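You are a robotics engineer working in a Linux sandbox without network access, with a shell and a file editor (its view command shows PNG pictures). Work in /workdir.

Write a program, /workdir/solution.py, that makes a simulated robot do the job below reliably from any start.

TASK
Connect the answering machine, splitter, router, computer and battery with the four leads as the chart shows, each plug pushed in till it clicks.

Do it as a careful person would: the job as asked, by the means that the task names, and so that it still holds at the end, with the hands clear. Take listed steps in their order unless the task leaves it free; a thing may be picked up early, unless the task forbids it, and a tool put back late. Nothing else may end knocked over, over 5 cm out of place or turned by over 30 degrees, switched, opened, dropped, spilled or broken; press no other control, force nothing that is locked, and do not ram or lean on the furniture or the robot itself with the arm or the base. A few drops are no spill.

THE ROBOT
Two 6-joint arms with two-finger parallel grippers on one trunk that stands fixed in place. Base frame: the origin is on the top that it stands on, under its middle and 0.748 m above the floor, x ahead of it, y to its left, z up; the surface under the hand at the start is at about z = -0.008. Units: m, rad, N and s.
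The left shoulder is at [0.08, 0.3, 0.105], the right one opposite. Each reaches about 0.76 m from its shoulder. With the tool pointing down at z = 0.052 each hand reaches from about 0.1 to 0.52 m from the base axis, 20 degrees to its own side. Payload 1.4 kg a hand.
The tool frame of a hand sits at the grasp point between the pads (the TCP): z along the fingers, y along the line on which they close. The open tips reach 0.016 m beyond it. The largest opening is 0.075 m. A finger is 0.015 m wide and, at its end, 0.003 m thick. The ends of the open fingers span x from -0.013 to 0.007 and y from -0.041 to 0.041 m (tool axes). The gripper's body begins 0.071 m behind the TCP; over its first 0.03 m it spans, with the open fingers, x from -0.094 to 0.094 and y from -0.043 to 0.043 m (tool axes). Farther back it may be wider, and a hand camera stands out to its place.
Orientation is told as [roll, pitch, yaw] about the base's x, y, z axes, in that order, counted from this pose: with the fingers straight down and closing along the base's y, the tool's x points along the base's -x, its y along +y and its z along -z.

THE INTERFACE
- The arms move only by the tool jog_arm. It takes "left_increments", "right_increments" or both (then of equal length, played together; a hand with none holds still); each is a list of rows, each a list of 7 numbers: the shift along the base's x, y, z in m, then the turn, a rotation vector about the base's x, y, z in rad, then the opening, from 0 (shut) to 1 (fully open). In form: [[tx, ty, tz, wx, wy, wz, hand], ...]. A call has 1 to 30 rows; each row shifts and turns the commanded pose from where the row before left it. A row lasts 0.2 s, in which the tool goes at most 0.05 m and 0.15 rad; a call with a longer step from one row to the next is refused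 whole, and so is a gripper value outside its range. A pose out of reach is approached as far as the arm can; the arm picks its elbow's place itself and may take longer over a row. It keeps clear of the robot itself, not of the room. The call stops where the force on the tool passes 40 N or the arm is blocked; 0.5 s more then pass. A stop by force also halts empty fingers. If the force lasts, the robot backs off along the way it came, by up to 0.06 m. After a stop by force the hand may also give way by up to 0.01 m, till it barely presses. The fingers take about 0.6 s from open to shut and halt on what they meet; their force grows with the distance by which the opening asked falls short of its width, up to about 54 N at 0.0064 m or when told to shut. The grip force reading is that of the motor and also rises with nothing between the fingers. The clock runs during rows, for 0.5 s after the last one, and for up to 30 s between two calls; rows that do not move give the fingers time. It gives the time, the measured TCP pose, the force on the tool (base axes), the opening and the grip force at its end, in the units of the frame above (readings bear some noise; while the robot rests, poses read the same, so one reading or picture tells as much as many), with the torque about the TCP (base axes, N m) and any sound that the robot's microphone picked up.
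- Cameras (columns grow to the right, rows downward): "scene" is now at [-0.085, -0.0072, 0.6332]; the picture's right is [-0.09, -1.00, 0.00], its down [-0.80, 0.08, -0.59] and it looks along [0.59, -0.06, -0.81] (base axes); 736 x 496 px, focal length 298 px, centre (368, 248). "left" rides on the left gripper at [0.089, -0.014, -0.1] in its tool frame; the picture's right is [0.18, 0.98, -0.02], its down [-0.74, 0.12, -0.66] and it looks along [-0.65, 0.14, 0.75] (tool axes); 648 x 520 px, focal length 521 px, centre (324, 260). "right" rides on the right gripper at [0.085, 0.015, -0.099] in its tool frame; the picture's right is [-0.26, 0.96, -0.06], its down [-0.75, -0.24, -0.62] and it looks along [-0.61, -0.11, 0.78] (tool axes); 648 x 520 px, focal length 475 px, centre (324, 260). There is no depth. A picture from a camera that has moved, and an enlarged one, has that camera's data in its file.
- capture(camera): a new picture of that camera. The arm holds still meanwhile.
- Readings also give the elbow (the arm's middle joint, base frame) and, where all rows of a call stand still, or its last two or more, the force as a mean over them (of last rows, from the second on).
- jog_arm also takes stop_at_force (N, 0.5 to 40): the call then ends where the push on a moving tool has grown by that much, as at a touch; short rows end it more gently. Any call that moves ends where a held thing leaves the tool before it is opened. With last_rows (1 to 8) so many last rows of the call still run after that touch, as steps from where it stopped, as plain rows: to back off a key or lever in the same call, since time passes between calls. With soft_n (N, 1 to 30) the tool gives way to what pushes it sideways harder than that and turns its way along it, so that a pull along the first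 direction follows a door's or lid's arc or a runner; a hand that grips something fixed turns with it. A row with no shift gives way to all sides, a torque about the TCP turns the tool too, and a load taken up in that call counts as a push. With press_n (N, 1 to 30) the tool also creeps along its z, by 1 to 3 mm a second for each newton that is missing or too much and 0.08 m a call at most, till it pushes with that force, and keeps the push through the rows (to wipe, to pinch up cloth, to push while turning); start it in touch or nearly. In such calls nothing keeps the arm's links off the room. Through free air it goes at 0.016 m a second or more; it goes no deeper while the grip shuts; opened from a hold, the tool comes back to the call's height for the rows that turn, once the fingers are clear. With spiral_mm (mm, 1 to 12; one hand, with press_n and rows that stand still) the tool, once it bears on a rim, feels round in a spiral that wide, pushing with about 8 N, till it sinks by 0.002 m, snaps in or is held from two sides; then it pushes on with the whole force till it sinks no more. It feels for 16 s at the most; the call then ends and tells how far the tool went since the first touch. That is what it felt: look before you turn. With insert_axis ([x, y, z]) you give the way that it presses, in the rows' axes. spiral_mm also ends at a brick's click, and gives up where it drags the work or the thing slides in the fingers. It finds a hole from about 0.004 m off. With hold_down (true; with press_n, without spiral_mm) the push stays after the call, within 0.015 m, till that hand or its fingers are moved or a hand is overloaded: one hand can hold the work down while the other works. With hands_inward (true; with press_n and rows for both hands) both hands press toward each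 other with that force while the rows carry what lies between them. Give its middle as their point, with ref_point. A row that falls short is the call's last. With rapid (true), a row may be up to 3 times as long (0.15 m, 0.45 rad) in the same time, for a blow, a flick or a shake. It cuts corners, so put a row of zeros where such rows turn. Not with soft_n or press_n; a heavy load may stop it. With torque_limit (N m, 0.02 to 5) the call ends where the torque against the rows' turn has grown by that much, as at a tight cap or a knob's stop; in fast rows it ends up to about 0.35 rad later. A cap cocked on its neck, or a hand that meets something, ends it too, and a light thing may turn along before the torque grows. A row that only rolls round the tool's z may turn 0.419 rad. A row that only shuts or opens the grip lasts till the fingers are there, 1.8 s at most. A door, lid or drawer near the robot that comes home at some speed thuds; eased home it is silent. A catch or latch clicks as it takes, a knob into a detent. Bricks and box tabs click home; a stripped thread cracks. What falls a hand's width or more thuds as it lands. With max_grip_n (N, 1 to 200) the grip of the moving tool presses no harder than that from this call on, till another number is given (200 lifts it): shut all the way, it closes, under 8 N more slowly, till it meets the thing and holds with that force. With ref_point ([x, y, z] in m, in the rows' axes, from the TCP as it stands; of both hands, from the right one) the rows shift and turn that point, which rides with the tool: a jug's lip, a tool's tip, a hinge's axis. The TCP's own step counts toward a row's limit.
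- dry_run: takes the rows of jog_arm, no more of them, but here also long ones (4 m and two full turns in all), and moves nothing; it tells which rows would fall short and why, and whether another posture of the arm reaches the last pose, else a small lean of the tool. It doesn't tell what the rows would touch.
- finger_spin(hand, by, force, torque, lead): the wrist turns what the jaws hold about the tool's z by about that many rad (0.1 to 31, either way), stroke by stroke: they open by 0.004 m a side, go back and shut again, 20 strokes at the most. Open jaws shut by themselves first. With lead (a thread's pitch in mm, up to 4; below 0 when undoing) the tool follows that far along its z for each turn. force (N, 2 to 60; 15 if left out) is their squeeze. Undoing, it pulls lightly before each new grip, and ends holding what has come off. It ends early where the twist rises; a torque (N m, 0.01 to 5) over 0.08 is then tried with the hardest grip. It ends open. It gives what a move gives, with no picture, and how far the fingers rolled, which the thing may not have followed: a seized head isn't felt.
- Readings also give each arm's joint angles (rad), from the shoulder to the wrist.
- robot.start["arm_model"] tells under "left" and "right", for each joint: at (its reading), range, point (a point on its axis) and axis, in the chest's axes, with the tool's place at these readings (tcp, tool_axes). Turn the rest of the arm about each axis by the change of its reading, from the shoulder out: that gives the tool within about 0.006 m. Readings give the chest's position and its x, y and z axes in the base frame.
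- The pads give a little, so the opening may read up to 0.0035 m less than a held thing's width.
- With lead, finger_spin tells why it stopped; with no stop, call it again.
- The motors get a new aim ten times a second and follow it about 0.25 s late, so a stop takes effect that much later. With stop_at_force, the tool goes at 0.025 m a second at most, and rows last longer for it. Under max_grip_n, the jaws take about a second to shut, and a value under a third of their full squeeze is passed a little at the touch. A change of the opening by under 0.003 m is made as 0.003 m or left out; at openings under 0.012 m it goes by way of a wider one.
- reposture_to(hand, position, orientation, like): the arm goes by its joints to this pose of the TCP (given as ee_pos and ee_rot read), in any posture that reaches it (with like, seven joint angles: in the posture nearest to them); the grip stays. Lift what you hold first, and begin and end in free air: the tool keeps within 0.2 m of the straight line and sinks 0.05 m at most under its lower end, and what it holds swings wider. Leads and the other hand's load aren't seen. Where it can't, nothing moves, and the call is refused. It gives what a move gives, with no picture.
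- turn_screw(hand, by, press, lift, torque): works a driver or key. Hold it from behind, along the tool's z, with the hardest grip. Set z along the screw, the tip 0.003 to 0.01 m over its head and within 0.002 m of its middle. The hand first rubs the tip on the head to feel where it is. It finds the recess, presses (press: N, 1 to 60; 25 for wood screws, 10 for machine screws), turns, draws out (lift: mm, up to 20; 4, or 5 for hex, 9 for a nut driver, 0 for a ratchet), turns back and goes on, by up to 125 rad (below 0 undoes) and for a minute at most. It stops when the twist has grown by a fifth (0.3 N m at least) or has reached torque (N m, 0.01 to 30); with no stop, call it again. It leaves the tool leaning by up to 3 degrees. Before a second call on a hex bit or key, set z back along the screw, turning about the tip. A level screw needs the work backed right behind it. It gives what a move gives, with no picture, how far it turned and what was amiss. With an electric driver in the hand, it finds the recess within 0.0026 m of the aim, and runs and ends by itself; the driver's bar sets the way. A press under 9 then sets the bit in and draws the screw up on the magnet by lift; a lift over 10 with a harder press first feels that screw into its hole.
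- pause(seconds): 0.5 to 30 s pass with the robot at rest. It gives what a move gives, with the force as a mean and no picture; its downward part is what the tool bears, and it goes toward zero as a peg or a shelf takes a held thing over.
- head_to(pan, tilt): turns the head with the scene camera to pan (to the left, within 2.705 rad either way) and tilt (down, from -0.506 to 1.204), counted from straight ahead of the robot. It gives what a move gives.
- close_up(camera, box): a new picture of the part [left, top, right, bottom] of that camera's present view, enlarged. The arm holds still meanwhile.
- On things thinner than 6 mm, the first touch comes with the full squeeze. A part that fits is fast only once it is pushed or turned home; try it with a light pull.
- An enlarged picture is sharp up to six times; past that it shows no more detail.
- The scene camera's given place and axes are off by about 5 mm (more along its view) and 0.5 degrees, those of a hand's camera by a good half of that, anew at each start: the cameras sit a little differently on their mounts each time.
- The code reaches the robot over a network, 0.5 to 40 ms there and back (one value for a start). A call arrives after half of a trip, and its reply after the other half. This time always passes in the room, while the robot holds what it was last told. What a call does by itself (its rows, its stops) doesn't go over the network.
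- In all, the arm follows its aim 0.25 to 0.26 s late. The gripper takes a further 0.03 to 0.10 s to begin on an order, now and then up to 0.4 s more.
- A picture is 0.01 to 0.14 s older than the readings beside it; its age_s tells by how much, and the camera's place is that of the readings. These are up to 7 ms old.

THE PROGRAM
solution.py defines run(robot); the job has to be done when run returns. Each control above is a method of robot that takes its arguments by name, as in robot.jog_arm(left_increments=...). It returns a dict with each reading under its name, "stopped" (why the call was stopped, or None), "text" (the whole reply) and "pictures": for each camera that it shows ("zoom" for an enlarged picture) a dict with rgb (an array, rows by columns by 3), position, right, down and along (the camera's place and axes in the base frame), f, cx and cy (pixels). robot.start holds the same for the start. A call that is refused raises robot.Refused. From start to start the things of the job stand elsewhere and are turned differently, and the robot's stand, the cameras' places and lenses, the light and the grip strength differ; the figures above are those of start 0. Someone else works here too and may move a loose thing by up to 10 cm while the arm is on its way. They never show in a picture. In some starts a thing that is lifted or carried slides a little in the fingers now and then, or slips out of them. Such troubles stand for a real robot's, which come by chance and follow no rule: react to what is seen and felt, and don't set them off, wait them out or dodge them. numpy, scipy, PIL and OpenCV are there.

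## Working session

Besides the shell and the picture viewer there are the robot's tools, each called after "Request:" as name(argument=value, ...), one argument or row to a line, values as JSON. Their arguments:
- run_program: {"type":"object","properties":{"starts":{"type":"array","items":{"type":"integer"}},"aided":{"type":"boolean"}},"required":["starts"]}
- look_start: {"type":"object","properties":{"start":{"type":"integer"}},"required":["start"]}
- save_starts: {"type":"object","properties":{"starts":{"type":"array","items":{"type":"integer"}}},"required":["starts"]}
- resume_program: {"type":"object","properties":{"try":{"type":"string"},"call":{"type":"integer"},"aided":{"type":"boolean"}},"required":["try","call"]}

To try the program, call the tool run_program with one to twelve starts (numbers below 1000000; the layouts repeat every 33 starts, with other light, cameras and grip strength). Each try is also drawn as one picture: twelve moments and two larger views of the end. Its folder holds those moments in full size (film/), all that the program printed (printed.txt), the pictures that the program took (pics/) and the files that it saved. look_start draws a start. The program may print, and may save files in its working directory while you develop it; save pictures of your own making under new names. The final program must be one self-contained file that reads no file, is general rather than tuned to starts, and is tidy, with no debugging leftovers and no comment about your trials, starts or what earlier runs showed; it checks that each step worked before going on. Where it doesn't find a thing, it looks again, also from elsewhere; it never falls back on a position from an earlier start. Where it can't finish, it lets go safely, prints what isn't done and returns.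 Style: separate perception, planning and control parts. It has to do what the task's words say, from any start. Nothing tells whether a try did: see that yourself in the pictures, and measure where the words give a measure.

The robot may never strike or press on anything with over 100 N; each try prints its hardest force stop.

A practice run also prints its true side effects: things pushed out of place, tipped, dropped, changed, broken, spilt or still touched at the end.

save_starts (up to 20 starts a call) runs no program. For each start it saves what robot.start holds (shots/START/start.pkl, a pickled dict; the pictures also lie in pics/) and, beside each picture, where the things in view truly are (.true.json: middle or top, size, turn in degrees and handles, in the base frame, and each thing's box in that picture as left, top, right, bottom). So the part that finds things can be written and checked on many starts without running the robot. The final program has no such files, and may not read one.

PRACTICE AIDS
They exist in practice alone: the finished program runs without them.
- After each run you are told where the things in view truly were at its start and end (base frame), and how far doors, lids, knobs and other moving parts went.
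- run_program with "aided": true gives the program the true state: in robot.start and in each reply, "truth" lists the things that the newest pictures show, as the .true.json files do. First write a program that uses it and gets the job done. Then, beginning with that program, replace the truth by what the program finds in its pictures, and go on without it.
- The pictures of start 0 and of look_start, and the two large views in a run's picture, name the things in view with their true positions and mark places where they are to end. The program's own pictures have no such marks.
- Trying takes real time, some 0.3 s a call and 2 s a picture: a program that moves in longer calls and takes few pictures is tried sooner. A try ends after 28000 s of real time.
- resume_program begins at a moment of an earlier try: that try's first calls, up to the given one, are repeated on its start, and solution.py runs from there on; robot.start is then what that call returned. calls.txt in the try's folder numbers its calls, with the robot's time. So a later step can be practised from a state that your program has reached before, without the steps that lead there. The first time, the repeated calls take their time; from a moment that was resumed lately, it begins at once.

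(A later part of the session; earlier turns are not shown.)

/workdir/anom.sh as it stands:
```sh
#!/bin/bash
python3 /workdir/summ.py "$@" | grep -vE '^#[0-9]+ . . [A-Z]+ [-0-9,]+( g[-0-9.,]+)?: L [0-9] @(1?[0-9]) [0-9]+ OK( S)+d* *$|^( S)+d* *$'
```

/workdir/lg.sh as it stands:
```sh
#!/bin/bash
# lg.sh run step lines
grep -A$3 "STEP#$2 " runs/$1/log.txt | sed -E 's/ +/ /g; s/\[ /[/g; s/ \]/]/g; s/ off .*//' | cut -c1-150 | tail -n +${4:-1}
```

Request:
run_program(
  starts=[3,7,8,11,14],
  aided=true,
)

```text
start 3: the program ran to its end; ended at 397 s after 398 calls; force stops 0; side effects: none; picture: runs/019_start3/film.png
truly, at the start (base frame, m): white phone lead middle [0.248, 0.201, -0.005]; white phone plug middle [0.323, 0.291, -0.003], turned -95.0 degrees; white phone plug middle [0.344, 0.15, -0.003], turned -59.0 degrees; grey phone lead middle [0.221, 0.112, -0.006]; grey phone plug middle [0.295, 0.189, -0.003], turned -95.0 degrees; grey phone plug middle [0.326, 0.062, -0.003], turned -81.0 degrees; yellow network lead middle [0.232, -0.04, -0.007]; yellow network plug middle [0.333, -0.031, -0.003], turned -89.0 degrees; yellow network plug middle [0.3, -0.088, -0.003], turned -92.0 degrees; black power lead middle [0.263, -0.292, -0.007]; black power plug middle [0.285, -0.214, -0.003], turned -61.0 degrees; black power plug middle [0.373, -0.263, -0.003], turned -26.0 degrees; wiring chart middle [0.649, 0.115, 0.152], turned -85.0 degrees
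truly, at the end (base frame, m): white phone lead middle [0.3, 0.206, 0.015]; white phone plug middle [0.388, 0.267, 0.037], turned -88.0 degrees; white phone plug middle [0.394, 0.169, 0.037], turned -87.0 degrees; grey phone lead middle [0.309, 0.081, 0.013]; grey phone plug middle [0.395, 0.125, 0.037], turned -88.0 degrees; grey phone plug middle [0.4, 0.05, 0.036], turned -87.0 degrees; yellow network lead middle [0.322, -0.073, 0.014]; yellow network plug middle [0.403, 0.0, 0.037], turned -87.0 degrees; yellow network plug middle [0.41, -0.154, 0.037], turned -88.0 degrees; black power lead middle [0.327, -0.154, 0.02]; black power plug middle [0.403, -0.049, 0.037], turned -88.0 degrees; black power plug middle [0.414, -0.262, 0.036], turned -87.0 degrees

start 7: the program ran to its end; ended at 382 s after 390 calls; force stops 0; side effects: none; picture: runs/019_start7/film.png
truly, at the start (base frame, m): white phone lead middle [0.198, 0.202, -0.002]; white phone plug middle [0.306, 0.294, 0.002], turned -62.0 degrees; white phone plug middle [0.268, 0.14, 0.002], turned -88.0 degrees; grey phone lead middle [0.178, -0.032, -0.002]; grey phone plug middle [0.268, 0.024, 0.002], turned -93.0 degrees; grey phone plug middle [0.261, -0.062, 0.002], turned -66.0 degrees; yellow network lead middle [0.177, -0.243, -0.002]; yellow network plug middle [0.256, -0.182, 0.002], turned -91.0 degrees; yellow network plug middle [0.269, -0.269, 0.002], turned -69.0 degrees; black power lead middle [0.215, -0.285, -0.001]; black power plug middle [0.318, -0.229, 0.002], turned -86.0 degrees; black power plug middle [0.292, -0.332, 0.002], turned -83.0 degrees; wiring chart middle [0.626, 0.018, 0.152], turned -85.0 degrees
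truly, at the end (base frame, m): white phone lead middle [0.282, 0.098, 0.023]; white phone plug middle [0.368, 0.153, 0.041], turned -86.0 degrees; white phone plug middle [0.374, 0.055, 0.041], turned -86.0 degrees; grey phone lead middle [0.292, -0.032, 0.02]; grey phone plug middle [0.376, 0.012, 0.041], turned -88.0 degrees; grey phone plug middle [0.382, -0.064, 0.041], turned -86.0 degrees; yellow network lead middle [0.305, -0.2, 0.02]; yellow network plug middle [0.385, -0.114, 0.041], turned -84.0 degrees; yellow network plug middle [0.396, -0.268, 0.041], turned -86.0 degrees; black power lead middle [0.314, -0.275, 0.024]; black power plug middle [0.388, -0.163, 0.041], turned -87.0 degrees; black power plug middle [0.402, -0.376, 0.041], turned -86.0 degrees

start 8: the program ran to its end; ended at 412 s after 424 calls; force stops 0; side effects: none; picture: runs/019_start8/film.png
truly, at the start (base frame, m): white phone lead middle [0.187, 0.262, -0.002]; white phone plug middle [0.278, 0.368, 0.001], turned -65.0 degrees; white phone plug middle [0.271, 0.171, 0.001], turned -102.0 degrees; grey phone lead middle [0.226, 0.05, -0.002]; grey phone plug middle [0.329, 0.052, 0.001], turned -125.0 degrees; grey phone plug middle [0.285, -0.005, 0.001], turned -82.0 degrees; yellow network lead middle [0.235, -0.094, -0.002]; yellow network plug middle [0.342, -0.115, 0.001], turned -129.0 degrees; yellow network plug middle [0.289, -0.17, 0.001], turned -131.0 degrees; black power lead middle [0.215, -0.349, -0.002]; black power plug middle [0.26, -0.301, 0.001], turned -106.0 degrees; black power plug middle [0.333, -0.389, 0.001], turned -77.0 degrees; wiring chart middle [0.651, -0.084, 0.155], turned -90.0 degrees
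truly, at the end (base frame, m): white phone lead middle [0.316, 0.169, 0.022]; white phone plug middle [0.408, 0.213, 0.041], turned -93.0 degrees; white phone plug middle [0.403, 0.115, 0.041], turned -93.0 degrees; grey phone lead middle [0.311, 0.04, 0.019]; grey phone plug middle [0.401, 0.071, 0.041], turned -93.0 degrees; grey phone plug middle [0.398, -0.004, 0.041], turned -92.0 degrees; yellow network lead middle [0.303, -0.139, 0.018]; yellow network plug middle [0.396, -0.054, 0.041], turned -93.0 degrees; yellow network plug middle [0.389, -0.208, 0.041], turned -93.0 degrees; black power lead middle [0.309, -0.205, 0.026]; black power plug middle [0.392, -0.104, 0.041], turned -93.0 degrees; black power plug middle [0.382, -0.316, 0.041], turned -93.0 degrees

start 11: the program ran to its end; ended at 625 s after 590 calls; force stops 0; side effects: none; picture: runs/019_start11/film.png
truly, at the start (base frame, m): white phone lead middle [0.195, 0.252, 0.002]; white phone plug middle [0.296, 0.329, 0.005], turned -90.0 degrees; white phone plug middle [0.275, 0.159, 0.005], turned -91.0 degrees; grey phone lead middle [0.207, 0.035, 0.003]; grey phone plug middle [0.285, 0.114, 0.005], turned -79.0 degrees; grey phone plug middle [0.307, -0.005, 0.005], turned -77.0 degrees; yellow network lead middle [0.19, -0.118, 0.002]; yellow network plug middle [0.282, -0.058, 0.006], turned -91.0 degrees; yellow network plug middle [0.282, -0.178, 0.005], turned -90.0 degrees; black power lead middle [0.192, -0.314, 0.002]; black power plug middle [0.273, -0.297, 0.005], turned -133.0 degrees; wiring chart middle [0.661, -0.094, 0.156], turned -98.0 degrees
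truly, at the end (base frame, m): white phone lead middle [0.34, 0.166, 0.024]; white phone plug middle [0.434, 0.202, 0.045], turned -97.0 degrees; white phone plug middle [0.424, 0.104, 0.045], turned -96.0 degrees; grey phone lead middle [0.33, 0.023, 0.025]; grey phone plug middle [0.419, 0.06, 0.045], turned -97.0 degrees; grey phone plug middle [0.412, -0.015, 0.045], turned -95.0 degrees; yellow network lead middle [0.313, -0.133, 0.02]; yellow network plug middle [0.406, -0.064, 0.045], turned -96.0 degrees; yellow network plug middle [0.391, -0.218, 0.045], turned -96.0 degrees; black power lead middle [0.308, -0.215, 0.028]; black power plug middle [0.4, -0.114, 0.045], turned -96.0 degrees; black power plug middle [0.378, -0.325, 0.045], turned -96.0 degrees

start 14: the program ran to its end; ended at 408 s after 399 calls; force stops 0; side effects: none; picture: runs/019_start14/film.png
truly, at the start (base frame, m): white phone lead middle [0.201, 0.304, -0.002]; white phone plug middle [0.321, 0.244, 0.001], turned -84.0 degrees; grey phone lead middle [0.219, 0.112, -0.002]; grey phone plug middle [0.305, 0.155, 0.001], turned -71.0 degrees; grey phone plug middle [0.304, 0.092, 0.001], turned -64.0 degrees; yellow network lead middle [0.257, -0.057, -0.002]; yellow network plug middle [0.327, 0.004, 0.001], turned -90.0 degrees; yellow network plug middle [0.347, -0.058, 0.001], turned -42.0 degrees; black power lead middle [0.214, -0.389, -0.002]; black power plug middle [0.302, -0.285, 0.001], turned -42.0 degrees; black power plug middle [0.258, -0.399, 0.001], turned -16.0 degrees; wiring chart middle [0.634, 0.064, 0.152], turned -90.0 degrees
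truly, at the end (base frame, m): white phone lead middle [0.302, 0.254, 0.018]; white phone plug middle [0.39, 0.301, 0.041], turned -91.0 degrees; white phone plug middle [0.39, 0.203, 0.041], turned -90.0 degrees; grey phone lead middle [0.303, 0.134, 0.023]; grey phone plug middle [0.389, 0.158, 0.041], turned -90.0 degrees; grey phone plug middle [0.389, 0.083, 0.041], turned -90.0 degrees; yellow network lead middle [0.3, -0.04, 0.019]; yellow network plug middle [0.389, 0.033, 0.041], turned -90.0 degrees; yellow network plug middle [0.388, -0.121, 0.041], turned -91.0 degrees; black power lead middle [0.305, -0.114, 0.024]; black power plug middle [0.386, -0.016, 0.041], turned -90.0 degrees; black power plug middle [0.385, -0.229, 0.041], turned -91.0 degrees
```

```bash
cd /workdir && ./anom.sh runs/019*; cat summ.py | head -60
```

```text
== runs/019_start11
#16 l g MODEM -142,157,18: L -0 7 @11 11 OK S 
#79 r g DSL -106,42,23: L -1 5 @13 10 OK S 
#148 r y LAN -114,-139,-17: L 4 @15 10 OK S S S S S P52
#224 l w LINE -154,369,6: L 3 @17 9 OK S S S S S P50
#297 l w PHONE -147,175,-7: L 4 @15 10 OK S S S S S P50 p52
#379 r b OUTPUT -110,-395,-40: L 3 @14 7 OK S S S S S P51
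#456 r b POWER -103,-253,-33: L 4 @11 8 OK S S S S S P49
#533 r y LAN -22,-7,1: L 4 @23 10 OK S 
#590 None <All four leads are plugged in.> 
== runs/019_start14
#154 l g DSL -80,47,6: L -1 6 @12 10 OK S 
#203 l y LAN -62,-42,1: L 4 STOP#236 the arm was blocked 6 @15 10 OK S 
#309 r b POWER -88,-323,49: L 1 4 @12 8 OK S 
#399 None <All four leads are plugged in.> 
== runs/019_start3
#352 l g DSL -76,53,12: L -2 5 @10 10 OK S 
#398 None <All four leads are plugged in.> 
== runs/019_start7
#299 r b OUTPUT -98,-233,-20: L -0 3 @15 8 OK S 
#390 None <All four leads are plugged in.> 
== runs/019_start8
#359 r b POWER -127,-263,-9 g0.25,0.0: LAY -60,-62,0 S 
#424 None <All four leads are plugged in.> 
import sys,re
full='-f' in sys.argv
for run in [a for a in sys.argv[1:] if a[0]!='-']:
    print('==',run); line=''; low={}
    def flush():
        print(line,' '.join(f'{k}{v:.0f}' for k in 'Ppg' if (v:=min([99]+[x for (j,_),x in low.items() if j==k]))<(99 if full else 55))); low.clear()
    for l in open(run+'/log.txt'):
        l=l.rstrip()
        if l.startswith('STEP'):
            flush(); w=re.sub(r"[][(),']",' ',l).split()
            line=w[0][4:]+(' None' if w[3]=='None' else f' {w[3][0]} {w[4][0]} {w[5]} {float(w[6]):.0f},{float(w[7]):.0f},{float(w[11]):.0f}'+(f' g{w[13]},{w[14]}' if w[13:15]!=['0.5','0.0'] else '')+':')
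        elif l.startswith('  fit'):
            w=l.split(); k=dict(panel="P",grip="g",plug="p")[w[1]]; low[k,w[0]]=float(w[3])*100 if int(w[5])>100 or k=='p' else 99
        elif l.startswith(' tip'): line+=' ('+','.join(l.split()[1:])+')' if full else f' {float(l.split()[1]):.0f}'
        elif l.startswith(' seen'): line+=' S'
        elif l.startswith(' lined'): line+=' L'
        elif l.startswith('PLUGGED'): line+=' OK'
        elif l.startswith('  dry'): line+='d'
        elif l.startswith('LAY'): w=re.sub(r"[][(),']",' ',l).split(); line+=' LAY '+(w[1] if len(w)<3 else ','.join(f'{float(w[k]):.0f}' for k in (1,2,6)))
        elif l.startswith('   #'):
            if 'heard' in l: line+=' '+re.search(r"'heard': '([^']*)",l)[1].replace('snap','')+'@'+str(round(sum(float(x)**2 for x in re.search(r'F \[([^]]*)',l)[1].split())**.5))
            if 'stopped' in l: line+=' STOP'+l.split()[0]+re.search(r"hand\):([^;']*)|$",l)[0][6:50]
            if 'short' in l: line+=' SHORT'+l.split()[0]
        elif not l.startswith(' hold'): line+=' <'+re.sub(r"\s+"," ",l).replace('Trying again, as the ','')[:70]+'>'
    flush()
```

Request:
run_program(
  starts=[17,18,19,20,24],
  aided=true,
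)

```text
start 17: the program ran to its end; ended at 431 s after 438 calls; force stops 0; side effects: none; picture: runs/020_start17/film.png
truly, at the start (base frame, m): white phone lead middle [0.184, 0.429, -0.005]; white phone plug middle [0.241, 0.336, -0.001], turned -108.0 degrees; grey phone lead middle [0.219, 0.206, -0.005]; grey phone plug middle [0.279, 0.297, -0.001], turned -67.0 degrees; grey phone plug middle [0.327, 0.187, -0.001], turned -67.0 degrees; yellow network lead middle [0.228, 0.062, -0.004]; yellow network plug middle [0.296, 0.125, -0.001], turned -83.0 degrees; yellow network plug middle [0.332, 0.053, -0.001], turned -70.0 degrees; black power lead middle [0.207, -0.16, -0.005]; black power plug middle [0.312, -0.122, -0.001], turned -100.0 degrees; black power plug middle [0.282, -0.216, -0.001], turned -92.0 degrees; wiring chart middle [0.651, 0.168, 0.151], turned -81.0 degrees
truly, at the end (base frame, m): white phone lead middle [0.291, 0.35, 0.02]; white phone plug middle [0.374, 0.408, 0.038], turned -84.0 degrees; white phone plug middle [0.383, 0.311, 0.038], turned -84.0 degrees; grey phone lead middle [0.304, 0.221, 0.017]; grey phone plug middle [0.387, 0.267, 0.038], turned -85.0 degrees; grey phone plug middle [0.395, 0.192, 0.038], turned -84.0 degrees; yellow network lead middle [0.322, 0.056, 0.019]; yellow network plug middle [0.401, 0.143, 0.039], turned -84.0 degrees; yellow network plug middle [0.416, -0.011, 0.039], turned -84.0 degrees; black power lead middle [0.333, -0.023, 0.024]; black power plug middle [0.404, 0.093, 0.038], turned -84.0 degrees; black power plug middle [0.425, -0.119, 0.038], turned -85.0 degrees

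start 18: the program ran to its end; ended at 426 s after 435 calls; force stops 0; side effects: none; picture: runs/020_start18/film.png
truly, at the start (base frame, m): white phone lead middle [0.229, 0.339, -0.001]; white phone plug middle [0.325, 0.307, 0.003], turned -44.0 degrees; grey phone lead middle [0.244, 0.05, 0.001]; grey phone plug middle [0.261, 0.165, 0.003], turned -31.0 degrees; grey phone plug middle [0.342, 0.066, 0.003], turned -25.0 degrees; yellow network lead middle [0.176, -0.037, -0.001]; yellow network plug middle [0.274, 0.024, 0.003], turned -72.0 degrees; yellow network plug middle [0.261, -0.073, 0.003], turned -83.0 degrees; black power lead middle [0.167, -0.211, -0.001]; black power plug middle [0.224, -0.163, 0.003], turned -77.0 degrees; black power plug middle [0.273, -0.205, 0.003], turned -61.0 degrees; wiring chart middle [0.666, 0.062, 0.162], turned -94.0 degrees
truly, at the end (base frame, m): white phone lead middle [0.326, 0.285, 0.019]; white phone plug middle [0.417, 0.319, 0.043], turned -95.0 degrees; white phone plug middle [0.41, 0.22, 0.043], turned -95.0 degrees; grey phone lead middle [0.319, 0.157, 0.024]; grey phone plug middle [0.407, 0.177, 0.043], turned -95.0 degrees; grey phone plug middle [0.401, 0.102, 0.043], turned -95.0 degrees; yellow network lead middle [0.303, -0.018, 0.02]; yellow network plug middle [0.397, 0.052, 0.043], turned -94.0 degrees; yellow network plug middle [0.384, -0.102, 0.043], turned -96.0 degrees; black power lead middle [0.302, -0.097, 0.025]; black power plug middle [0.391, 0.003, 0.043], turned -95.0 degrees; black power plug middle [0.374, -0.21, 0.043], turned -95.0 degrees

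start 19: the program ran to its end; ended at 437 s after 444 calls; force stops 0; side effects: none; picture: runs/020_start19/film.png
truly, at the start (base frame, m): white phone lead middle [0.203, 0.354, -0.001]; white phone plug middle [0.305, 0.342, 0.002], turned -155.0 degrees; white phone plug middle [0.225, 0.239, 0.002], turned -127.0 degrees; grey phone lead middle [0.158, 0.101, 0.0]; grey phone plug middle [0.261, 0.172, 0.002], turned -80.0 degrees; grey phone plug middle [0.237, 0.018, 0.002], turned -109.0 degrees; yellow network lead middle [0.2, 0.05, -0.001]; yellow network plug middle [0.339, 0.073, 0.002], turned -93.0 degrees; yellow network plug middle [0.224, -0.04, 0.002], turned -117.0 degrees; black power lead middle [0.246, -0.274, -0.001]; black power plug middle [0.311, -0.16, 0.002], turned -42.0 degrees; black power plug middle [0.346, -0.321, 0.002], turned -77.0 degrees; wiring chart middle [0.651, 0.081, 0.162], turned -87.0 degrees
truly, at the end (base frame, m): white phone lead middle [0.307, 0.296, 0.02]; white phone plug middle [0.398, 0.347, 0.042], turned -92.0 degrees; white phone plug middle [0.396, 0.248, 0.042], turned -91.0 degrees; grey phone lead middle [0.308, 0.168, 0.022]; grey phone plug middle [0.397, 0.205, 0.042], turned -91.0 degrees; grey phone plug middle [0.396, 0.129, 0.043], turned -90.0 degrees; yellow network lead middle [0.308, 0.005, 0.02]; yellow network plug middle [0.396, 0.079, 0.042], turned -90.0 degrees; yellow network plug middle [0.394, -0.075, 0.042], turned -92.0 degrees; black power lead middle [0.31, -0.075, 0.026]; black power plug middle [0.393, 0.029, 0.042], turned -90.0 degrees; black power plug middle [0.39, -0.183, 0.042], turned -91.0 degrees

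start 20: the program ran to its end; ended at 392 s after 400 calls; force stops 0; side effects: none; picture: runs/020_start20/film.png
truly, at the start (base frame, m): white phone lead middle [0.214, 0.379, 0.001]; white phone plug middle [0.281, 0.404, 0.004], turned -28.0 degrees; grey phone lead middle [0.244, 0.277, 0.001]; grey phone plug middle [0.287, 0.216, 0.003], turned 167.0 degrees; grey phone plug middle [0.232, 0.166, 0.003], turned -164.0 degrees; yellow network lead middle [0.243, 0.024, -0.001]; yellow network plug middle [0.337, 0.087, 0.003], turned -95.0 degrees; yellow network plug middle [0.328, -0.068, 0.003], turned -107.0 degrees; black power lead middle [0.186, -0.281, -0.001]; black power plug middle [0.196, -0.162, 0.003], turned -41.0 degrees; black power plug middle [0.316, -0.292, 0.003], turned -63.0 degrees; wiring chart middle [0.65, 0.168, 0.163], turned -93.0 degrees
truly, at the end (base frame, m): white phone lead middle [0.309, 0.323, 0.023]; white phone plug middle [0.398, 0.371, 0.042], turned -91.0 degrees; white phone plug middle [0.397, 0.273, 0.042], turned -91.0 degrees; grey phone lead middle [0.309, 0.192, 0.023]; grey phone plug middle [0.397, 0.229, 0.042], turned -91.0 degrees; grey phone plug middle [0.396, 0.154, 0.043], turned -90.0 degrees; yellow network lead middle [0.308, 0.028, 0.024]; yellow network plug middle [0.396, 0.104, 0.043], turned -90.0 degrees; yellow network plug middle [0.395, -0.05, 0.042], turned -91.0 degrees; black power lead middle [0.312, -0.052, 0.027]; black power plug middle [0.394, 0.054, 0.042], turned -91.0 degrees; black power plug middle [0.392, -0.159, 0.042], turned -91.0 degrees

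start 24: the program ran to its end; ended at 456 s after 468 calls; force stops 0; side effects: none; picture: runs/020_start24/film.png
truly, at the start (base frame, m): white phone lead middle [0.19, 0.389, 0.001]; white phone plug middle [0.241, 0.247, 0.004], turned -146.0 degrees; grey phone lead middle [0.22, 0.071, 0.001]; grey phone plug middle [0.279, 0.163, 0.004], turned -66.0 degrees; grey phone plug middle [0.328, 0.053, 0.004], turned -66.0 degrees; yellow network lead middle [0.237, -0.071, 0.002]; yellow network plug middle [0.295, 0.085, 0.004], turned -25.0 degrees; yellow network plug middle [0.298, -0.131, 0.004], turned -49.0 degrees; black power lead middle [0.235, -0.233, 0.003]; black power plug middle [0.323, -0.208, 0.005], turned -125.0 degrees; black power plug middle [0.314, -0.284, 0.004], turned -77.0 degrees; wiring chart middle [0.639, 0.144, 0.156], turned -83.0 degrees
truly, at the end (base frame, m): white phone lead middle [0.28, 0.257, 0.023]; white phone plug middle [0.363, 0.32, 0.044], turned -85.0 degrees; white phone plug middle [0.373, 0.222, 0.044], turned -84.0 degrees; grey phone lead middle [0.325, 0.106, 0.035]; grey phone plug middle [0.378, 0.179, 0.044], turned -83.0 degrees; grey phone plug middle [0.385, 0.103, 0.044], turned -82.0 degrees; yellow network lead middle [0.315, -0.025, 0.029]; yellow network plug middle [0.391, 0.055, 0.044], turned -84.0 degrees; yellow network plug middle [0.406, -0.1, 0.044], turned -83.0 degrees; black power lead middle [0.329, -0.122, 0.038]; black power plug middle [0.394, 0.004, 0.044], turned -81.0 degrees; black power plug middle [0.416, -0.207, 0.044], turned -85.0 degrees
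```

```bash
cd /workdir && ./anom.sh runs/020*; ./lg.sh 019_start14 203 60
```

```text
== runs/020_start17
 S S S S P47
#376 l w PHONE -141,187,-26 g0.25,0.0: LAY -45,158,-0 S 
#438 None <All four leads are plugged in.> 
== runs/020_start18
#134 l g DSL -65,9,68 g0.42,0.0: L -1 6 @11 11 OK S 
#277 l y LAN -122,-45,38: L 4 STOP#313 the arm was blocked 6 @15 10 OK S 
#435 None <All four leads are plugged in.> 
== runs/020_start19
#292 l b POWER -90,-240,-2: L 0 4 @15 9 OK S 
#379 l w PHONE -176,136,-36 g-0.0,0.0: LAY -90,188,0 S 
#444 None <All four leads are plugged in.> 
== runs/020_start20
#120 l w LINE -128,330,49: L -2 5 @12 10 OK S 
#400 None <All four leads are plugged in.> 
== runs/020_start24
#332 r y LAN -105,-175,5: <fingers did not get down around the yellow plug.> S 
#349 l y LAN -49,44,40: L 3 @21 10 OK S p46
#406 r y LAN -102,-159,-22: <fingers did not get down around the yellow plug.> S 
#468 None <All four leads are plugged in.> 
STEP#203 cpu 20 ('left', 'yellow', 'LAN', '[-61.6 -42.5 6.2] [-0.6 -0.8 0.6]', 'grip', [0.5, 0.0])
 #204 207.2 l d[251.3 -560.7 -70.7] [-84.7 -42.6 67.1] [-0.4 -17.3 0.6] F [0.1 -0.7 2.3] op 20.7 
 #205 207.9 l d[0. 0. 0.] [-85. -43.2 67.1] [-0.5 -17.4 0.5] F [0.2 -0.2 0.3] op 20.7 
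 fit#206 panel sup 0.87 n 512
 fit#207 plug sup 0.90 n 257
 #208 210.2 l d[-3.4 0.2 -32.5] [-88.5 -42.4 29.7] [0.3 -27.9 0.3] F [0. -0.5 0.6] op 20.7 
 #209 211.2 l d[0.1 -0.5 4.3] [-89.6 -43.1 32.5] [0.1 -28.3 0.7] F [-0.5 0.3 -0.8] op 20.7 
 #210 211.9 l d[-0.7 0.3 -3.4] [-89.7 -42.9 31.7] [0.1 -28.2 0.7] F [0. 0.2 0.2] op 20.7 
 fit#211 plug sup 0.88 n 329
 #212 213.4 l d[-0.1 -0.5 -12.7] [-89.2 -43.7 22.6] [-0.2 -28.5 0.9] F [0.5 0. 0.8] op 20.7 
 #213 214.3 l d[-0.4 0.2 -2.9] [-89.3 -43.8 19.2] [-0.3 -28.5 0.9] F [-0.5 -0.9 1.4] op 20.7 
 hold0 [-0.4 0.4 -0.3] [0.1 0.1 -0.1] plug [-65.2 -43.1 7.4] [-0.2 0.3 0.6]
 #214 215.4 l d[0. 0. 0.] [-88.9 -44. 19.] [-0.4 -28.6 0.6] F [0.8 -0.4 -0.3] op 11.9 
 #215 216.5 l d[-0.1 0.2 25.] [-90.3 -41.5 38.4] [0. -28.3 0.4] F [-0.4 0.1 -1.5] op 11.7 
 fit#216 plug sup 0.81 n 218
 hold [0.3 0.2 -0.2] [0.8 -0. -0.1] at [-53.8 -29. -19.3] [0.8 0.3 0.3]
 #218 219.9 l d[42. 28.8 19.4] [-49.4 -13.6 62.4] [-1.2 -29. 0.6] F [0.6 -0.6 0.7] op 11.7 
 #219 220.6 l d[0. 0. 0.] [-49.4 -13.5 62.3] [-1.2 -29. 0.6] F [0. -0.2 0.5] op 11.7 
 fit#220 panel sup 0.83 n 931
 fit#221 plug sup 0.81 n 218
 hold [0.3 0.2 -0.2] [0.4 -0. -0.2] at [-12.9 -2.5 4.4] [-0.4 -0.5 -0.3]
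 #222 222.2 l d[10.1 2.2 -3.7] [-40.6 -11.4 55.6] [-0.2 -28.5 0.6] F [-0.8 0. -0.6] op 11.7 
 #223 223.1 l d[0.8 -0.5 2.1] [-40.2 -12.7 57.1] [-0.6 -28.3 0.3] F [-0.9 0.5 -0.2] op 11.7 
 #224 224.0 l d[0.5 0.5 0.9] [-39.4 -12.6 57.5] [-0.5 -28.4 0.3] F [-1.1 -1.2 -0.7] op 11.7 
 #225 224.9 l d[-0.2 0.5 0.6] [-39.3 -12.6 57.4] [-0.5 -28.4 0.3] F [-1.5 0. -0.8] op 11.7 
 #226 225.8 l d[-0.3 0.5 0.7] [-39.1 -12.3 57.6] [-0.4 -28.7 0.6] F [0.3 0.6 -0.6] op 11.7 
 #227 226.7 l d[-0.4 0.4 0.5] [-38.8 -11.5 58.5] [-0.7 -28.8 0.7] F [0.8 -1.4 -0.1] op 11.7 
 fit#228 panel sup 0.84 n 927
 fit#229 plug sup 0.83 n 216
 hold [0.5 0.2 -0.3] [0.1 -0. -0.2] at [-2.3 0.2 0.6] [-0.4 -0.3 0.1]
 lined
 #230 230.2 l d[55.4 -6.7 26.2] [-30.5 -11.7 60.4] [-0.7 -29.7 1.] F [-6. -1.8 -0.1] op 12.1 
 fit#231 panel sup 0.84 n 939
 tip 4.4 0.2 2.1
 #232 232.0 l d[27.6 -0.5 14.5] [-28.1 -11.5 60.2] [-0.4 -29.4 0.9] F [-13.5 2. -0.5] op 12.1 
 #233 233.3 l d[20.7 0.7 16.3] [-26.5 -11.6 60.8] [-0.7 -29.2 1.3] F [-19.6 2.4 -0.4] op 12.1 
 #234 234.6 l d[19.4 2.1 17.8] [-25.2 -11.4 61.2] [-0.8 -29.5 1.6] F [-20.1 -1. 0.] op 12.1 
 #235 238.8 l d[17.9 3.6 19.] [-23.6 -10.9 61.4] [-0.8 -29.8 1.9] F [-23.9 -1.4 -0.4] op 12.1 
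 #236 240.3 l d[16.4 5. 20.] [-29.6 -11.3 59.5] [-0.8 -28.3 0.8] F [-1. 0. -2.1] op 12.1 {'stopped': 'stopped in row 5 (left hand): the arm was blocke
 #237 241.2 l d[-0.1 -0.1 -0.2] [-29.7 -11.6 59.5] [-0.5 -28.5 0.7] F [-2.7 1.2 -0.8] op 12.1 
 #238 242.3 l d[0.1 -0.2 0.2] [-29.6 -11.7 59.5] [-0.5 -28.6 0.7] F [-1.2 1.3 -1.4] op 12.1 
 fit#239 plug sup 0.74 n 184
 hold [-0. 0.2 -1.1] [-0.1 3.3 -0.1] at [6.6 0.7 1.] [-0.5 3.3 0.2]
 #240 245.7 l d[43.4 -6.5 25.3] [-28.6 -11.8 57.9] [-0.6 -33.2 1.6] F [-7.9 -0.6 0.4] op 12.1 
 fit#241 panel sup 0.84 n 939
 tip 6.4 0.1 0.4
 #242 247.5 l d[26.4 -0.2 14.8] [-23.6 -11.6 57.7] [0.2 -33.8 1.3] F [-14.5 1.5 -0.6] op 12.1 {'heard': 'snap'}
 #243 249.7 l d[-70.1 6.1 -42.8] [-26.5 -12. 57.1] [0.5 -33.2 0.5] F [0.8 -0.4 -0.8] op 12.1 
 #244 250.8 l d[3.5 0.1 -0.1] [-26.3 -11.9 57.1] [0.5 -33.2 0.6] F [-1.2 0. 0.4] op 12.1 
 fit#245 plug sup 0.80 n 183
 hold [0. 0.2 -1.2] [-0.1 3.3 -0.1] at [10.9 0.8 0.5] [0.4 -1.2 0.8]
 fit#246 panel sup 0.83 n 934
 tip 10.5 -0.1 0.4
 #247 252.3 l d[0. 0. 0.] [-23. -11. 58.6] [0.6 -34. 1.1] F [-0.8 0.5 -0.6] op 21.1 
 #248 253.5 l d[-14.2 -0.3 20.6] [-33. -11.5 76.1] [0.6 -34.3 1.5] F [0.8 -0.4 -1.] op 21.1 
PLUGGED
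 #249 258.6 l d[-305.3 528.4 53.8] [-349.7 511.1 133.] [-0.1 -17.8 91.7] F [1.2 -0.5 -0.4] op 21.1 
 fit#250 panel sup 0.66 n 750
 seen#254 b:1.42:-1.54 y:1.40:-0.58 b:1.39:-1.47
STEP#255 cpu 25 ('right', 'yellow', 'LAN', '[-42.1 -94.9 6.2] [-0.6 -0.6 34.3]', 'grip', [0.5, 0.0])
 #257 265.6 r d[153.7 495.8 -25.4] [-120.5 -101.6 105.4] [0.2 -6.2 0.1] F [-1. -0.9 -0.9] op 45.0 
```

Request:
run_program(
  starts=[26,27,28,29],
  aided=true,
)

```text
start 26: the program ran to its end; ended at 419 s after 402 calls; force stops 0; side effects: none; picture: runs/021_start26/film.png
truly, at the start (base frame, m): white phone lead middle [0.211, 0.417, -0.005]; white phone plug middle [0.286, 0.364, -0.001], turned -77.0 degrees; grey phone lead middle [0.247, 0.211, -0.004]; grey phone plug middle [0.333, 0.193, -0.001], turned -145.0 degrees; grey phone plug middle [0.286, 0.155, 0.0], turned -105.0 degrees; yellow network lead middle [0.213, 0.065, -0.004]; yellow network plug middle [0.329, 0.144, -0.001], turned -74.0 degrees; yellow network plug middle [0.279, -0.023, -0.001], turned -105.0 degrees; black power lead middle [0.251, -0.301, -0.005]; black power plug middle [0.331, -0.233, -0.001], turned -91.0 degrees; black power plug middle [0.349, -0.369, -0.001], turned -92.0 degrees; wiring chart middle [0.652, 0.154, 0.156], turned -90.0 degrees
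truly, at the end (base frame, m): white phone lead middle [0.3, 0.291, 0.018]; white phone plug middle [0.384, 0.344, 0.038], turned -88.0 degrees; white phone plug middle [0.389, 0.246, 0.039], turned -88.0 degrees; grey phone lead middle [0.31, 0.156, 0.022]; grey phone plug middle [0.391, 0.202, 0.039], turned -88.0 degrees; grey phone plug middle [0.393, 0.127, 0.039], turned -88.0 degrees; yellow network lead middle [0.311, 0.002, 0.021]; yellow network plug middle [0.396, 0.077, 0.039], turned -88.0 degrees; yellow network plug middle [0.4, -0.077, 0.039], turned -89.0 degrees; black power lead middle [0.319, -0.082, 0.024]; black power plug middle [0.396, 0.027, 0.039], turned -88.0 degrees; black power plug middle [0.404, -0.185, 0.039], turned -88.0 degrees

start 27: the program ran to its end; ended at 446 s after 440 calls; force stops 0; side effects: none; picture: runs/021_start27/film.png
truly, at the start (base frame, m): white phone lead middle [0.204, 0.355, 0.0]; white phone plug middle [0.277, 0.384, 0.003], turned -109.0 degrees; white phone plug middle [0.3, 0.27, 0.003], turned -113.0 degrees; grey phone lead middle [0.231, 0.048, 0.001]; grey phone plug middle [0.313, 0.118, 0.003], turned -81.0 degrees; grey phone plug middle [0.332, 0.005, 0.003], turned -88.0 degrees; yellow network lead middle [0.221, -0.016, 0.001]; yellow network plug middle [0.293, 0.031, 0.003], turned -105.0 degrees; yellow network plug middle [0.325, -0.105, 0.003], turned -112.0 degrees; black power lead middle [0.212, -0.098, 0.001]; black power plug middle [0.313, -0.053, 0.004], turned -67.0 degrees; black power plug middle [0.265, -0.189, 0.003], turned -114.0 degrees; wiring chart middle [0.646, 0.05, 0.16], turned -86.0 degrees
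truly, at the end (base frame, m): white phone lead middle [0.282, 0.276, 0.021]; white phone plug middle [0.364, 0.332, 0.043], turned -84.0 degrees; white phone plug middle [0.374, 0.234, 0.043], turned -84.0 degrees; grey phone lead middle [0.295, 0.142, 0.024]; grey phone plug middle [0.378, 0.19, 0.043], turned -84.0 degrees; grey phone plug middle [0.386, 0.116, 0.043], turned -83.0 degrees; yellow network lead middle [0.314, -0.02, 0.025]; yellow network plug middle [0.393, 0.066, 0.043], turned -84.0 degrees; yellow network plug middle [0.41, -0.088, 0.043], turned -84.0 degrees; black power lead middle [0.333, -0.093, 0.018]; black power plug middle [0.397, 0.016, 0.043], turned -84.0 degrees; black power plug middle [0.42, -0.195, 0.043], turned -84.0 degrees

start 28: the program ran to its end; ended at 768 s after 6026 calls; force stops 0; side effects: the hand isn't clear of line white lead a; picture: runs/021_start28/film.png
truly, at the start (base frame, m): white phone lead middle [0.166, 0.277, -0.006]; white phone plug middle [0.274, 0.313, -0.002], turned -100.0 degrees; white phone plug middle [0.224, 0.206, -0.002], turned -85.0 degrees; grey phone lead middle [0.226, 0.085, -0.006]; grey phone plug middle [0.268, 0.095, -0.002], turned -121.0 degrees; grey phone plug middle [0.341, 0.067, -0.002], turned -107.0 degrees; yellow network lead middle [0.143, -0.145, -0.006]; yellow network plug middle [0.237, -0.076, -0.002], turned -85.0 degrees; yellow network plug middle [0.23, -0.194, -0.002], turned -76.0 degrees; black power lead middle [0.226, -0.385, -0.006]; black power plug middle [0.299, -0.302, -0.002], turned -85.0 degrees; black power plug middle [0.321, -0.422, -0.002], turned -67.0 degrees; wiring chart middle [0.639, 0.014, 0.149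], turned -93.0 degrees
truly, at the end (base frame, m): white phone lead middle [0.167, 0.277, -0.006]; white phone plug middle [0.276, 0.313, -0.002], turned -100.0 degrees; white phone plug middle [0.224, 0.206, -0.002], turned -86.0 degrees; grey phone lead middle [0.303, 0.035, 0.016]; grey phone plug middle [0.385, 0.087, 0.038], turned -90.0 degrees; grey phone plug middle [0.385, 0.012, 0.037], turned -89.0 degrees; yellow network lead middle [0.299, -0.115, 0.017]; yellow network plug middle [0.386, -0.038, 0.037], turned -89.0 degrees; yellow network plug middle [0.388, -0.193, 0.037], turned -89.0 degrees; black power lead middle [0.306, -0.196, 0.023]; black power plug middle [0.385, -0.088, 0.037], turned -89.0 degrees; black power plug middle [0.387, -0.301, 0.037], turned -90.0 degrees

start 29: the program ran to its end; ended at 421 s after 424 calls; force stops 0; side effects: none; picture: runs/021_start29/film.png
truly, at the start (base frame, m): white phone lead middle [0.135, 0.101, -0.006]; white phone plug middle [0.196, 0.17, -0.003], turned -83.0 degrees; white phone plug middle [0.245, 0.085, -0.003], turned -66.0 degrees; grey phone lead middle [0.227, -0.187, -0.006]; grey phone plug middle [0.264, -0.093, -0.003], turned -60.0 degrees; grey phone plug middle [0.319, -0.163, -0.003], turned -35.0 degrees; yellow network lead middle [0.25, -0.332, -0.006]; yellow network plug middle [0.339, -0.25, -0.003], turned -64.0 degrees; yellow network plug middle [0.29, -0.311, -0.003], turned -20.0 degrees; black power lead middle [0.263, -0.531, -0.006]; black power plug middle [0.328, -0.411, -0.003], turned -43.0 degrees; wiring chart middle [0.643, -0.182, 0.158], turned -86.0 degrees
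truly, at the end (base frame, m): white phone lead middle [0.296, 0.007, 0.019]; white phone plug middle [0.382, 0.061, 0.037], turned -86.0 degrees; white phone plug middle [0.388, -0.036, 0.037], turned -87.0 degrees; grey phone lead middle [0.306, -0.123, 0.016]; grey phone plug middle [0.391, -0.08, 0.037], turned -87.0 degrees; grey phone plug middle [0.395, -0.155, 0.037], turned -86.0 degrees; yellow network lead middle [0.317, -0.288, 0.017]; yellow network plug middle [0.4, -0.205, 0.037], turned -86.0 degrees; yellow network plug middle [0.41, -0.36, 0.037], turned -86.0 degrees; black power lead middle [0.328, -0.368, 0.021]; black power plug middle [0.402, -0.255, 0.037], turned -86.0 degrees; black power plug middle [0.416, -0.468, 0.037], turned -86.0 degrees
```

Request:
run_program(
  starts=[30,31,32,1039],
  aided=true,
)

```text
start 30: the program ran to its end; ended at 430 s after 433 calls; force stops 0; side effects: none; picture: runs/022_start30/film.png
truly, at the start (base frame, m): white phone lead middle [0.186, 0.401, -0.004]; white phone plug middle [0.261, 0.328, 0.0], turned -130.0 degrees; grey phone lead middle [0.212, 0.0, -0.004]; grey phone plug middle [0.262, 0.097, 0.0], turned -61.0 degrees; grey phone plug middle [0.321, -0.008, 0.0], turned -61.0 degrees; yellow network lead middle [0.184, -0.055, -0.002]; yellow network plug middle [0.228, -0.006, 0.0], turned -107.0 degrees; yellow network plug middle [0.307, -0.098, 0.0], turned -96.0 degrees; black power lead middle [0.249, -0.203, -0.002]; black power plug middle [0.287, -0.145, 0.001], turned -86.0 degrees; black power plug middle [0.36, -0.211, 0.0], turned -60.0 degrees; wiring chart middle [0.635, 0.118, 0.151], turned -88.0 degrees
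truly, at the end (base frame, m): white phone lead middle [0.288, 0.263, 0.02]; white phone plug middle [0.371, 0.325, 0.039], turned -87.0 degrees; white phone plug middle [0.378, 0.228, 0.039], turned -87.0 degrees; grey phone lead middle [0.296, 0.142, 0.016]; grey phone plug middle [0.38, 0.183, 0.039], turned -87.0 degrees; grey phone plug middle [0.385, 0.108, 0.039], turned -86.0 degrees; yellow network lead middle [0.308, -0.027, 0.022]; yellow network plug middle [0.388, 0.059, 0.04], turned -87.0 degrees; yellow network plug middle [0.397, -0.096, 0.039], turned -88.0 degrees; black power lead middle [0.323, -0.094, 0.021]; black power plug middle [0.389, 0.009, 0.039], turned -87.0 degrees; black power plug middle [0.402, -0.204, 0.039], turned -87.0 degrees

start 31: the program ran to its end; ended at 432 s after 445 calls; force stops 0; side effects: none; picture: runs/022_start31/film.png
truly, at the start (base frame, m): white phone lead middle [0.14, 0.127, -0.002]; white phone plug middle [0.25, 0.167, 0.001], turned -93.0 degrees; white phone plug middle [0.205, 0.063, 0.001], turned -121.0 degrees; grey phone lead middle [0.202, -0.049, -0.002]; grey phone plug middle [0.287, -0.056, 0.001], turned -133.0 degrees; grey phone plug middle [0.266, -0.131, 0.001], turned -113.0 degrees; yellow network lead middle [0.255, -0.322, -0.002]; yellow network plug middle [0.306, -0.277, 0.001], turned -112.0 degrees; yellow network plug middle [0.379, -0.404, 0.001], turned -108.0 degrees; black power lead middle [0.186, -0.504, -0.002]; black power plug middle [0.241, -0.545, 0.001], turned -62.0 degrees; wiring chart middle [0.663, -0.181, 0.156], turned -87.0 degrees
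truly, at the end (base frame, m): white phone lead middle [0.296, 0.0, 0.023]; white phone plug middle [0.376, 0.068, 0.041], turned -85.0 degrees; white phone plug middle [0.385, -0.03, 0.041], turned -84.0 degrees; grey phone lead middle [0.307, -0.119, 0.02]; grey phone plug middle [0.389, -0.074, 0.041], turned -85.0 degrees; grey phone plug middle [0.396, -0.148, 0.041], turned -84.0 degrees; yellow network lead middle [0.32, -0.282, 0.022]; yellow network plug middle [0.401, -0.198, 0.042], turned -84.0 degrees; yellow network plug middle [0.416, -0.353, 0.041], turned -85.0 degrees; black power lead middle [0.333, -0.361, 0.026]; black power plug middle [0.405, -0.248, 0.041], turned -85.0 degrees; black power plug middle [0.425, -0.46, 0.041], turned -85.0 degrees

start 32: the program ran to its end; ended at 604 s after 564 calls; force stops 0; side effects: none; picture: runs/022_start32/film.png
truly, at the start (base frame, m): white phone lead middle [0.221, 0.257, -0.006]; white phone plug middle [0.273, 0.283, -0.003], turned -121.0 degrees; white phone plug middle [0.336, 0.178, -0.003], turned -111.0 degrees; grey phone lead middle [0.181, -0.026, -0.005]; grey phone plug middle [0.267, 0.057, -0.002], turned -74.0 degrees; grey phone plug middle [0.278, -0.103, -0.003], turned -106.0 degrees; yellow network lead middle [0.241, 0.018, -0.006]; yellow network plug middle [0.31, 0.068, -0.003], turned -104.0 degrees; yellow network plug middle [0.349, -0.06, -0.003], turned -102.0 degrees; black power lead middle [0.241, -0.408, -0.006]; black power plug middle [0.308, -0.303, -0.003], turned -66.0 degrees; wiring chart middle [0.65, -0.004, 0.159], turned -87.0 degrees
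truly, at the end (base frame, m): white phone lead middle [0.296, 0.203, 0.016]; white phone plug middle [0.382, 0.257, 0.037], turned -87.0 degrees; white phone plug middle [0.387, 0.159, 0.037], turned -86.0 degrees; grey phone lead middle [0.303, 0.071, 0.021]; grey phone plug middle [0.39, 0.116, 0.037], turned -87.0 degrees; grey phone plug middle [0.394, 0.041, 0.037], turned -86.0 degrees; yellow network lead middle [0.343, -0.036, 0.029]; yellow network plug middle [0.397, -0.008, 0.037], turned -89.0 degrees; yellow network plug middle [0.407, -0.163, 0.038], turned -89.0 degrees; black power lead middle [0.344, -0.145, 0.049]; black power plug middle [0.399, -0.059, 0.037], turned -87.0 degrees; black power plug middle [0.411, -0.271, 0.037], turned -88.0 degrees

start 1039: the program ran to its end; ended at 481 s after 482 calls; force stops 0; side effects: none; picture: runs/022_start1039/film.png
truly, at the start (base frame, m): white phone lead middle [0.12, 0.037, -0.003]; white phone plug middle [0.244, 0.036, 0.0], turned -121.0 degrees; white phone plug middle [0.153, -0.05, 0.0], turned -105.0 degrees; grey phone lead middle [0.186, -0.214, -0.003]; grey phone plug middle [0.228, -0.114, 0.0], turned -62.0 degrees; grey phone plug middle [0.317, -0.269, 0.0], turned -76.0 degrees; yellow network lead middle [0.194, -0.407, -0.002]; yellow network plug middle [0.272, -0.331, 0.0], turned -78.0 degrees; black power lead middle [0.178, -0.425, -0.002]; black power plug middle [0.295, -0.381, 0.0], turned -117.0 degrees; black power plug middle [0.232, -0.516, 0.0], turned -106.0 degrees; wiring chart middle [0.62, -0.322, 0.163], turned -92.0 degrees
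truly, at the end (base frame, m): white phone lead middle [0.295, -0.074, 0.02]; white phone plug middle [0.388, -0.034, 0.04], turned -94.0 degrees; white phone plug middle [0.382, -0.132, 0.04], turned -94.0 degrees; grey phone lead middle [0.29, -0.196, 0.017]; grey phone plug middle [0.379, -0.176, 0.04], turned -94.0 degrees; grey phone plug middle [0.374, -0.25, 0.04], turned -94.0 degrees; yellow network lead middle [0.28, -0.373, 0.019]; yellow network plug middle [0.372, -0.301, 0.04], turned -94.0 degrees; yellow network plug middle [0.362, -0.455, 0.04], turned -94.0 degrees; black power lead middle [0.278, -0.459, 0.025]; black power plug middle [0.367, -0.351, 0.04], turned -93.0 degrees
```

```bash
cd /workdir && ./anom.sh runs/021* runs/022* | sed -E 's/d{20,}/d.../g'; cat runs/021_start28/printed.txt | tail -5
```

```text
== runs/021_start26
 S S S P49
#266 l w PHONE -99,282,11: L 4 @12 9 OK S S S P47
#402 None <All four leads are plugged in.> 
== runs/021_start27
#251 r y LAN -88,-181,-31: L 4 @15 10 OK S S S S S P47
#440 None <All four leads are plugged in.> 
== runs/021_start28
#14 l g MODEM -119,116,-32: L -1 6 @9 11 OK S 
#136 l w LINE -109,339,-11 g0.42,0.0: SHORT#141 SHORT#142 SHORT#148d... LAY None SHORT#5543 SHORT#5544 S SHORT#5551 S SHORT#5558 S SHORT#5567 S SHORT#5575 S SHORT#5582dddddd 
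#5590 r y LAN -151,-48,3: L 5 STOP#5635 the arm was blocked 8 @15 11 OK SHORT#5649 S SHORT#5656 S SHORT#5663 S SHORT#5672 S SHORT#5680 S SHORT#5687 
#5689 r y LAN -148,-169,-46: L 5 @12 10 OK SHORT#5726 S SHORT#5733 S SHORT#5740 S SHORT#5749 S SHORT#5757 S SHORT#5764 
#5766 r b OUTPUT -70,-392,23: L 3 @16 8 OK SHORT#5809 S SHORT#5816 S SHORT#5823 S SHORT#5832 S SHORT#5840 S SHORT#5847 
#5849 r b POWER -100,-260,-28: L 5 @13 10 OK SHORT#5894 S SHORT#5901 S SHORT#5908 S SHORT#5917 S SHORT#5925 S SHORT#5932d... 
#5959 None SHORT#5960 S SHORT#5967 S SHORT#5974 S SHORT#5983 S SHORT#5991 S SHORT#5998d... 
#6025 None SHORT#6026 <Not done: the white lead is not in LINE of the answering machine.> <Not done: the white lead is not in PHONE of the splitter.> 
== runs/021_start29
 S S S S P54
#424 None <All four leads are plugged in.> 
== runs/022_start1039
 S S S S S P52
#199 l w PHONE -228,184,-65: <left camera does not find the devices.> S 
#309 r y LAN -63,-177,2: L 4 @18 10 OK S p53
#396 l w PHONE -228,184,-65 g0.42,0.0: <left camera does not find the devices.> S 
#409 l w PHONE -228,184,-65 g0.6,0.0: <left camera does not find the devices.> S 
#422 r w PHONE -228,184,-65 g0.25,3.14: LAY -135,173,-20 S 
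#482 None <All four leads are plugged in.> 
== runs/022_start30
#294 l y LAN -95,25,33: L 5 @24 10 OK S 
#433 None <All four leads are plugged in.> 
== runs/022_start31
 S S S P53
#261 r y LAN -105,-86,-28: L 5 @5 STOP#295 the arm was blocked 11 OK S 
#445 None <All four leads are plugged in.> 
== runs/022_start32
#475 l g DSL -125,-103,-63: LAY -60,38,0 <grey plug is held back before DSL.> S 
#564 None <All four leads are plugged in.> 
```

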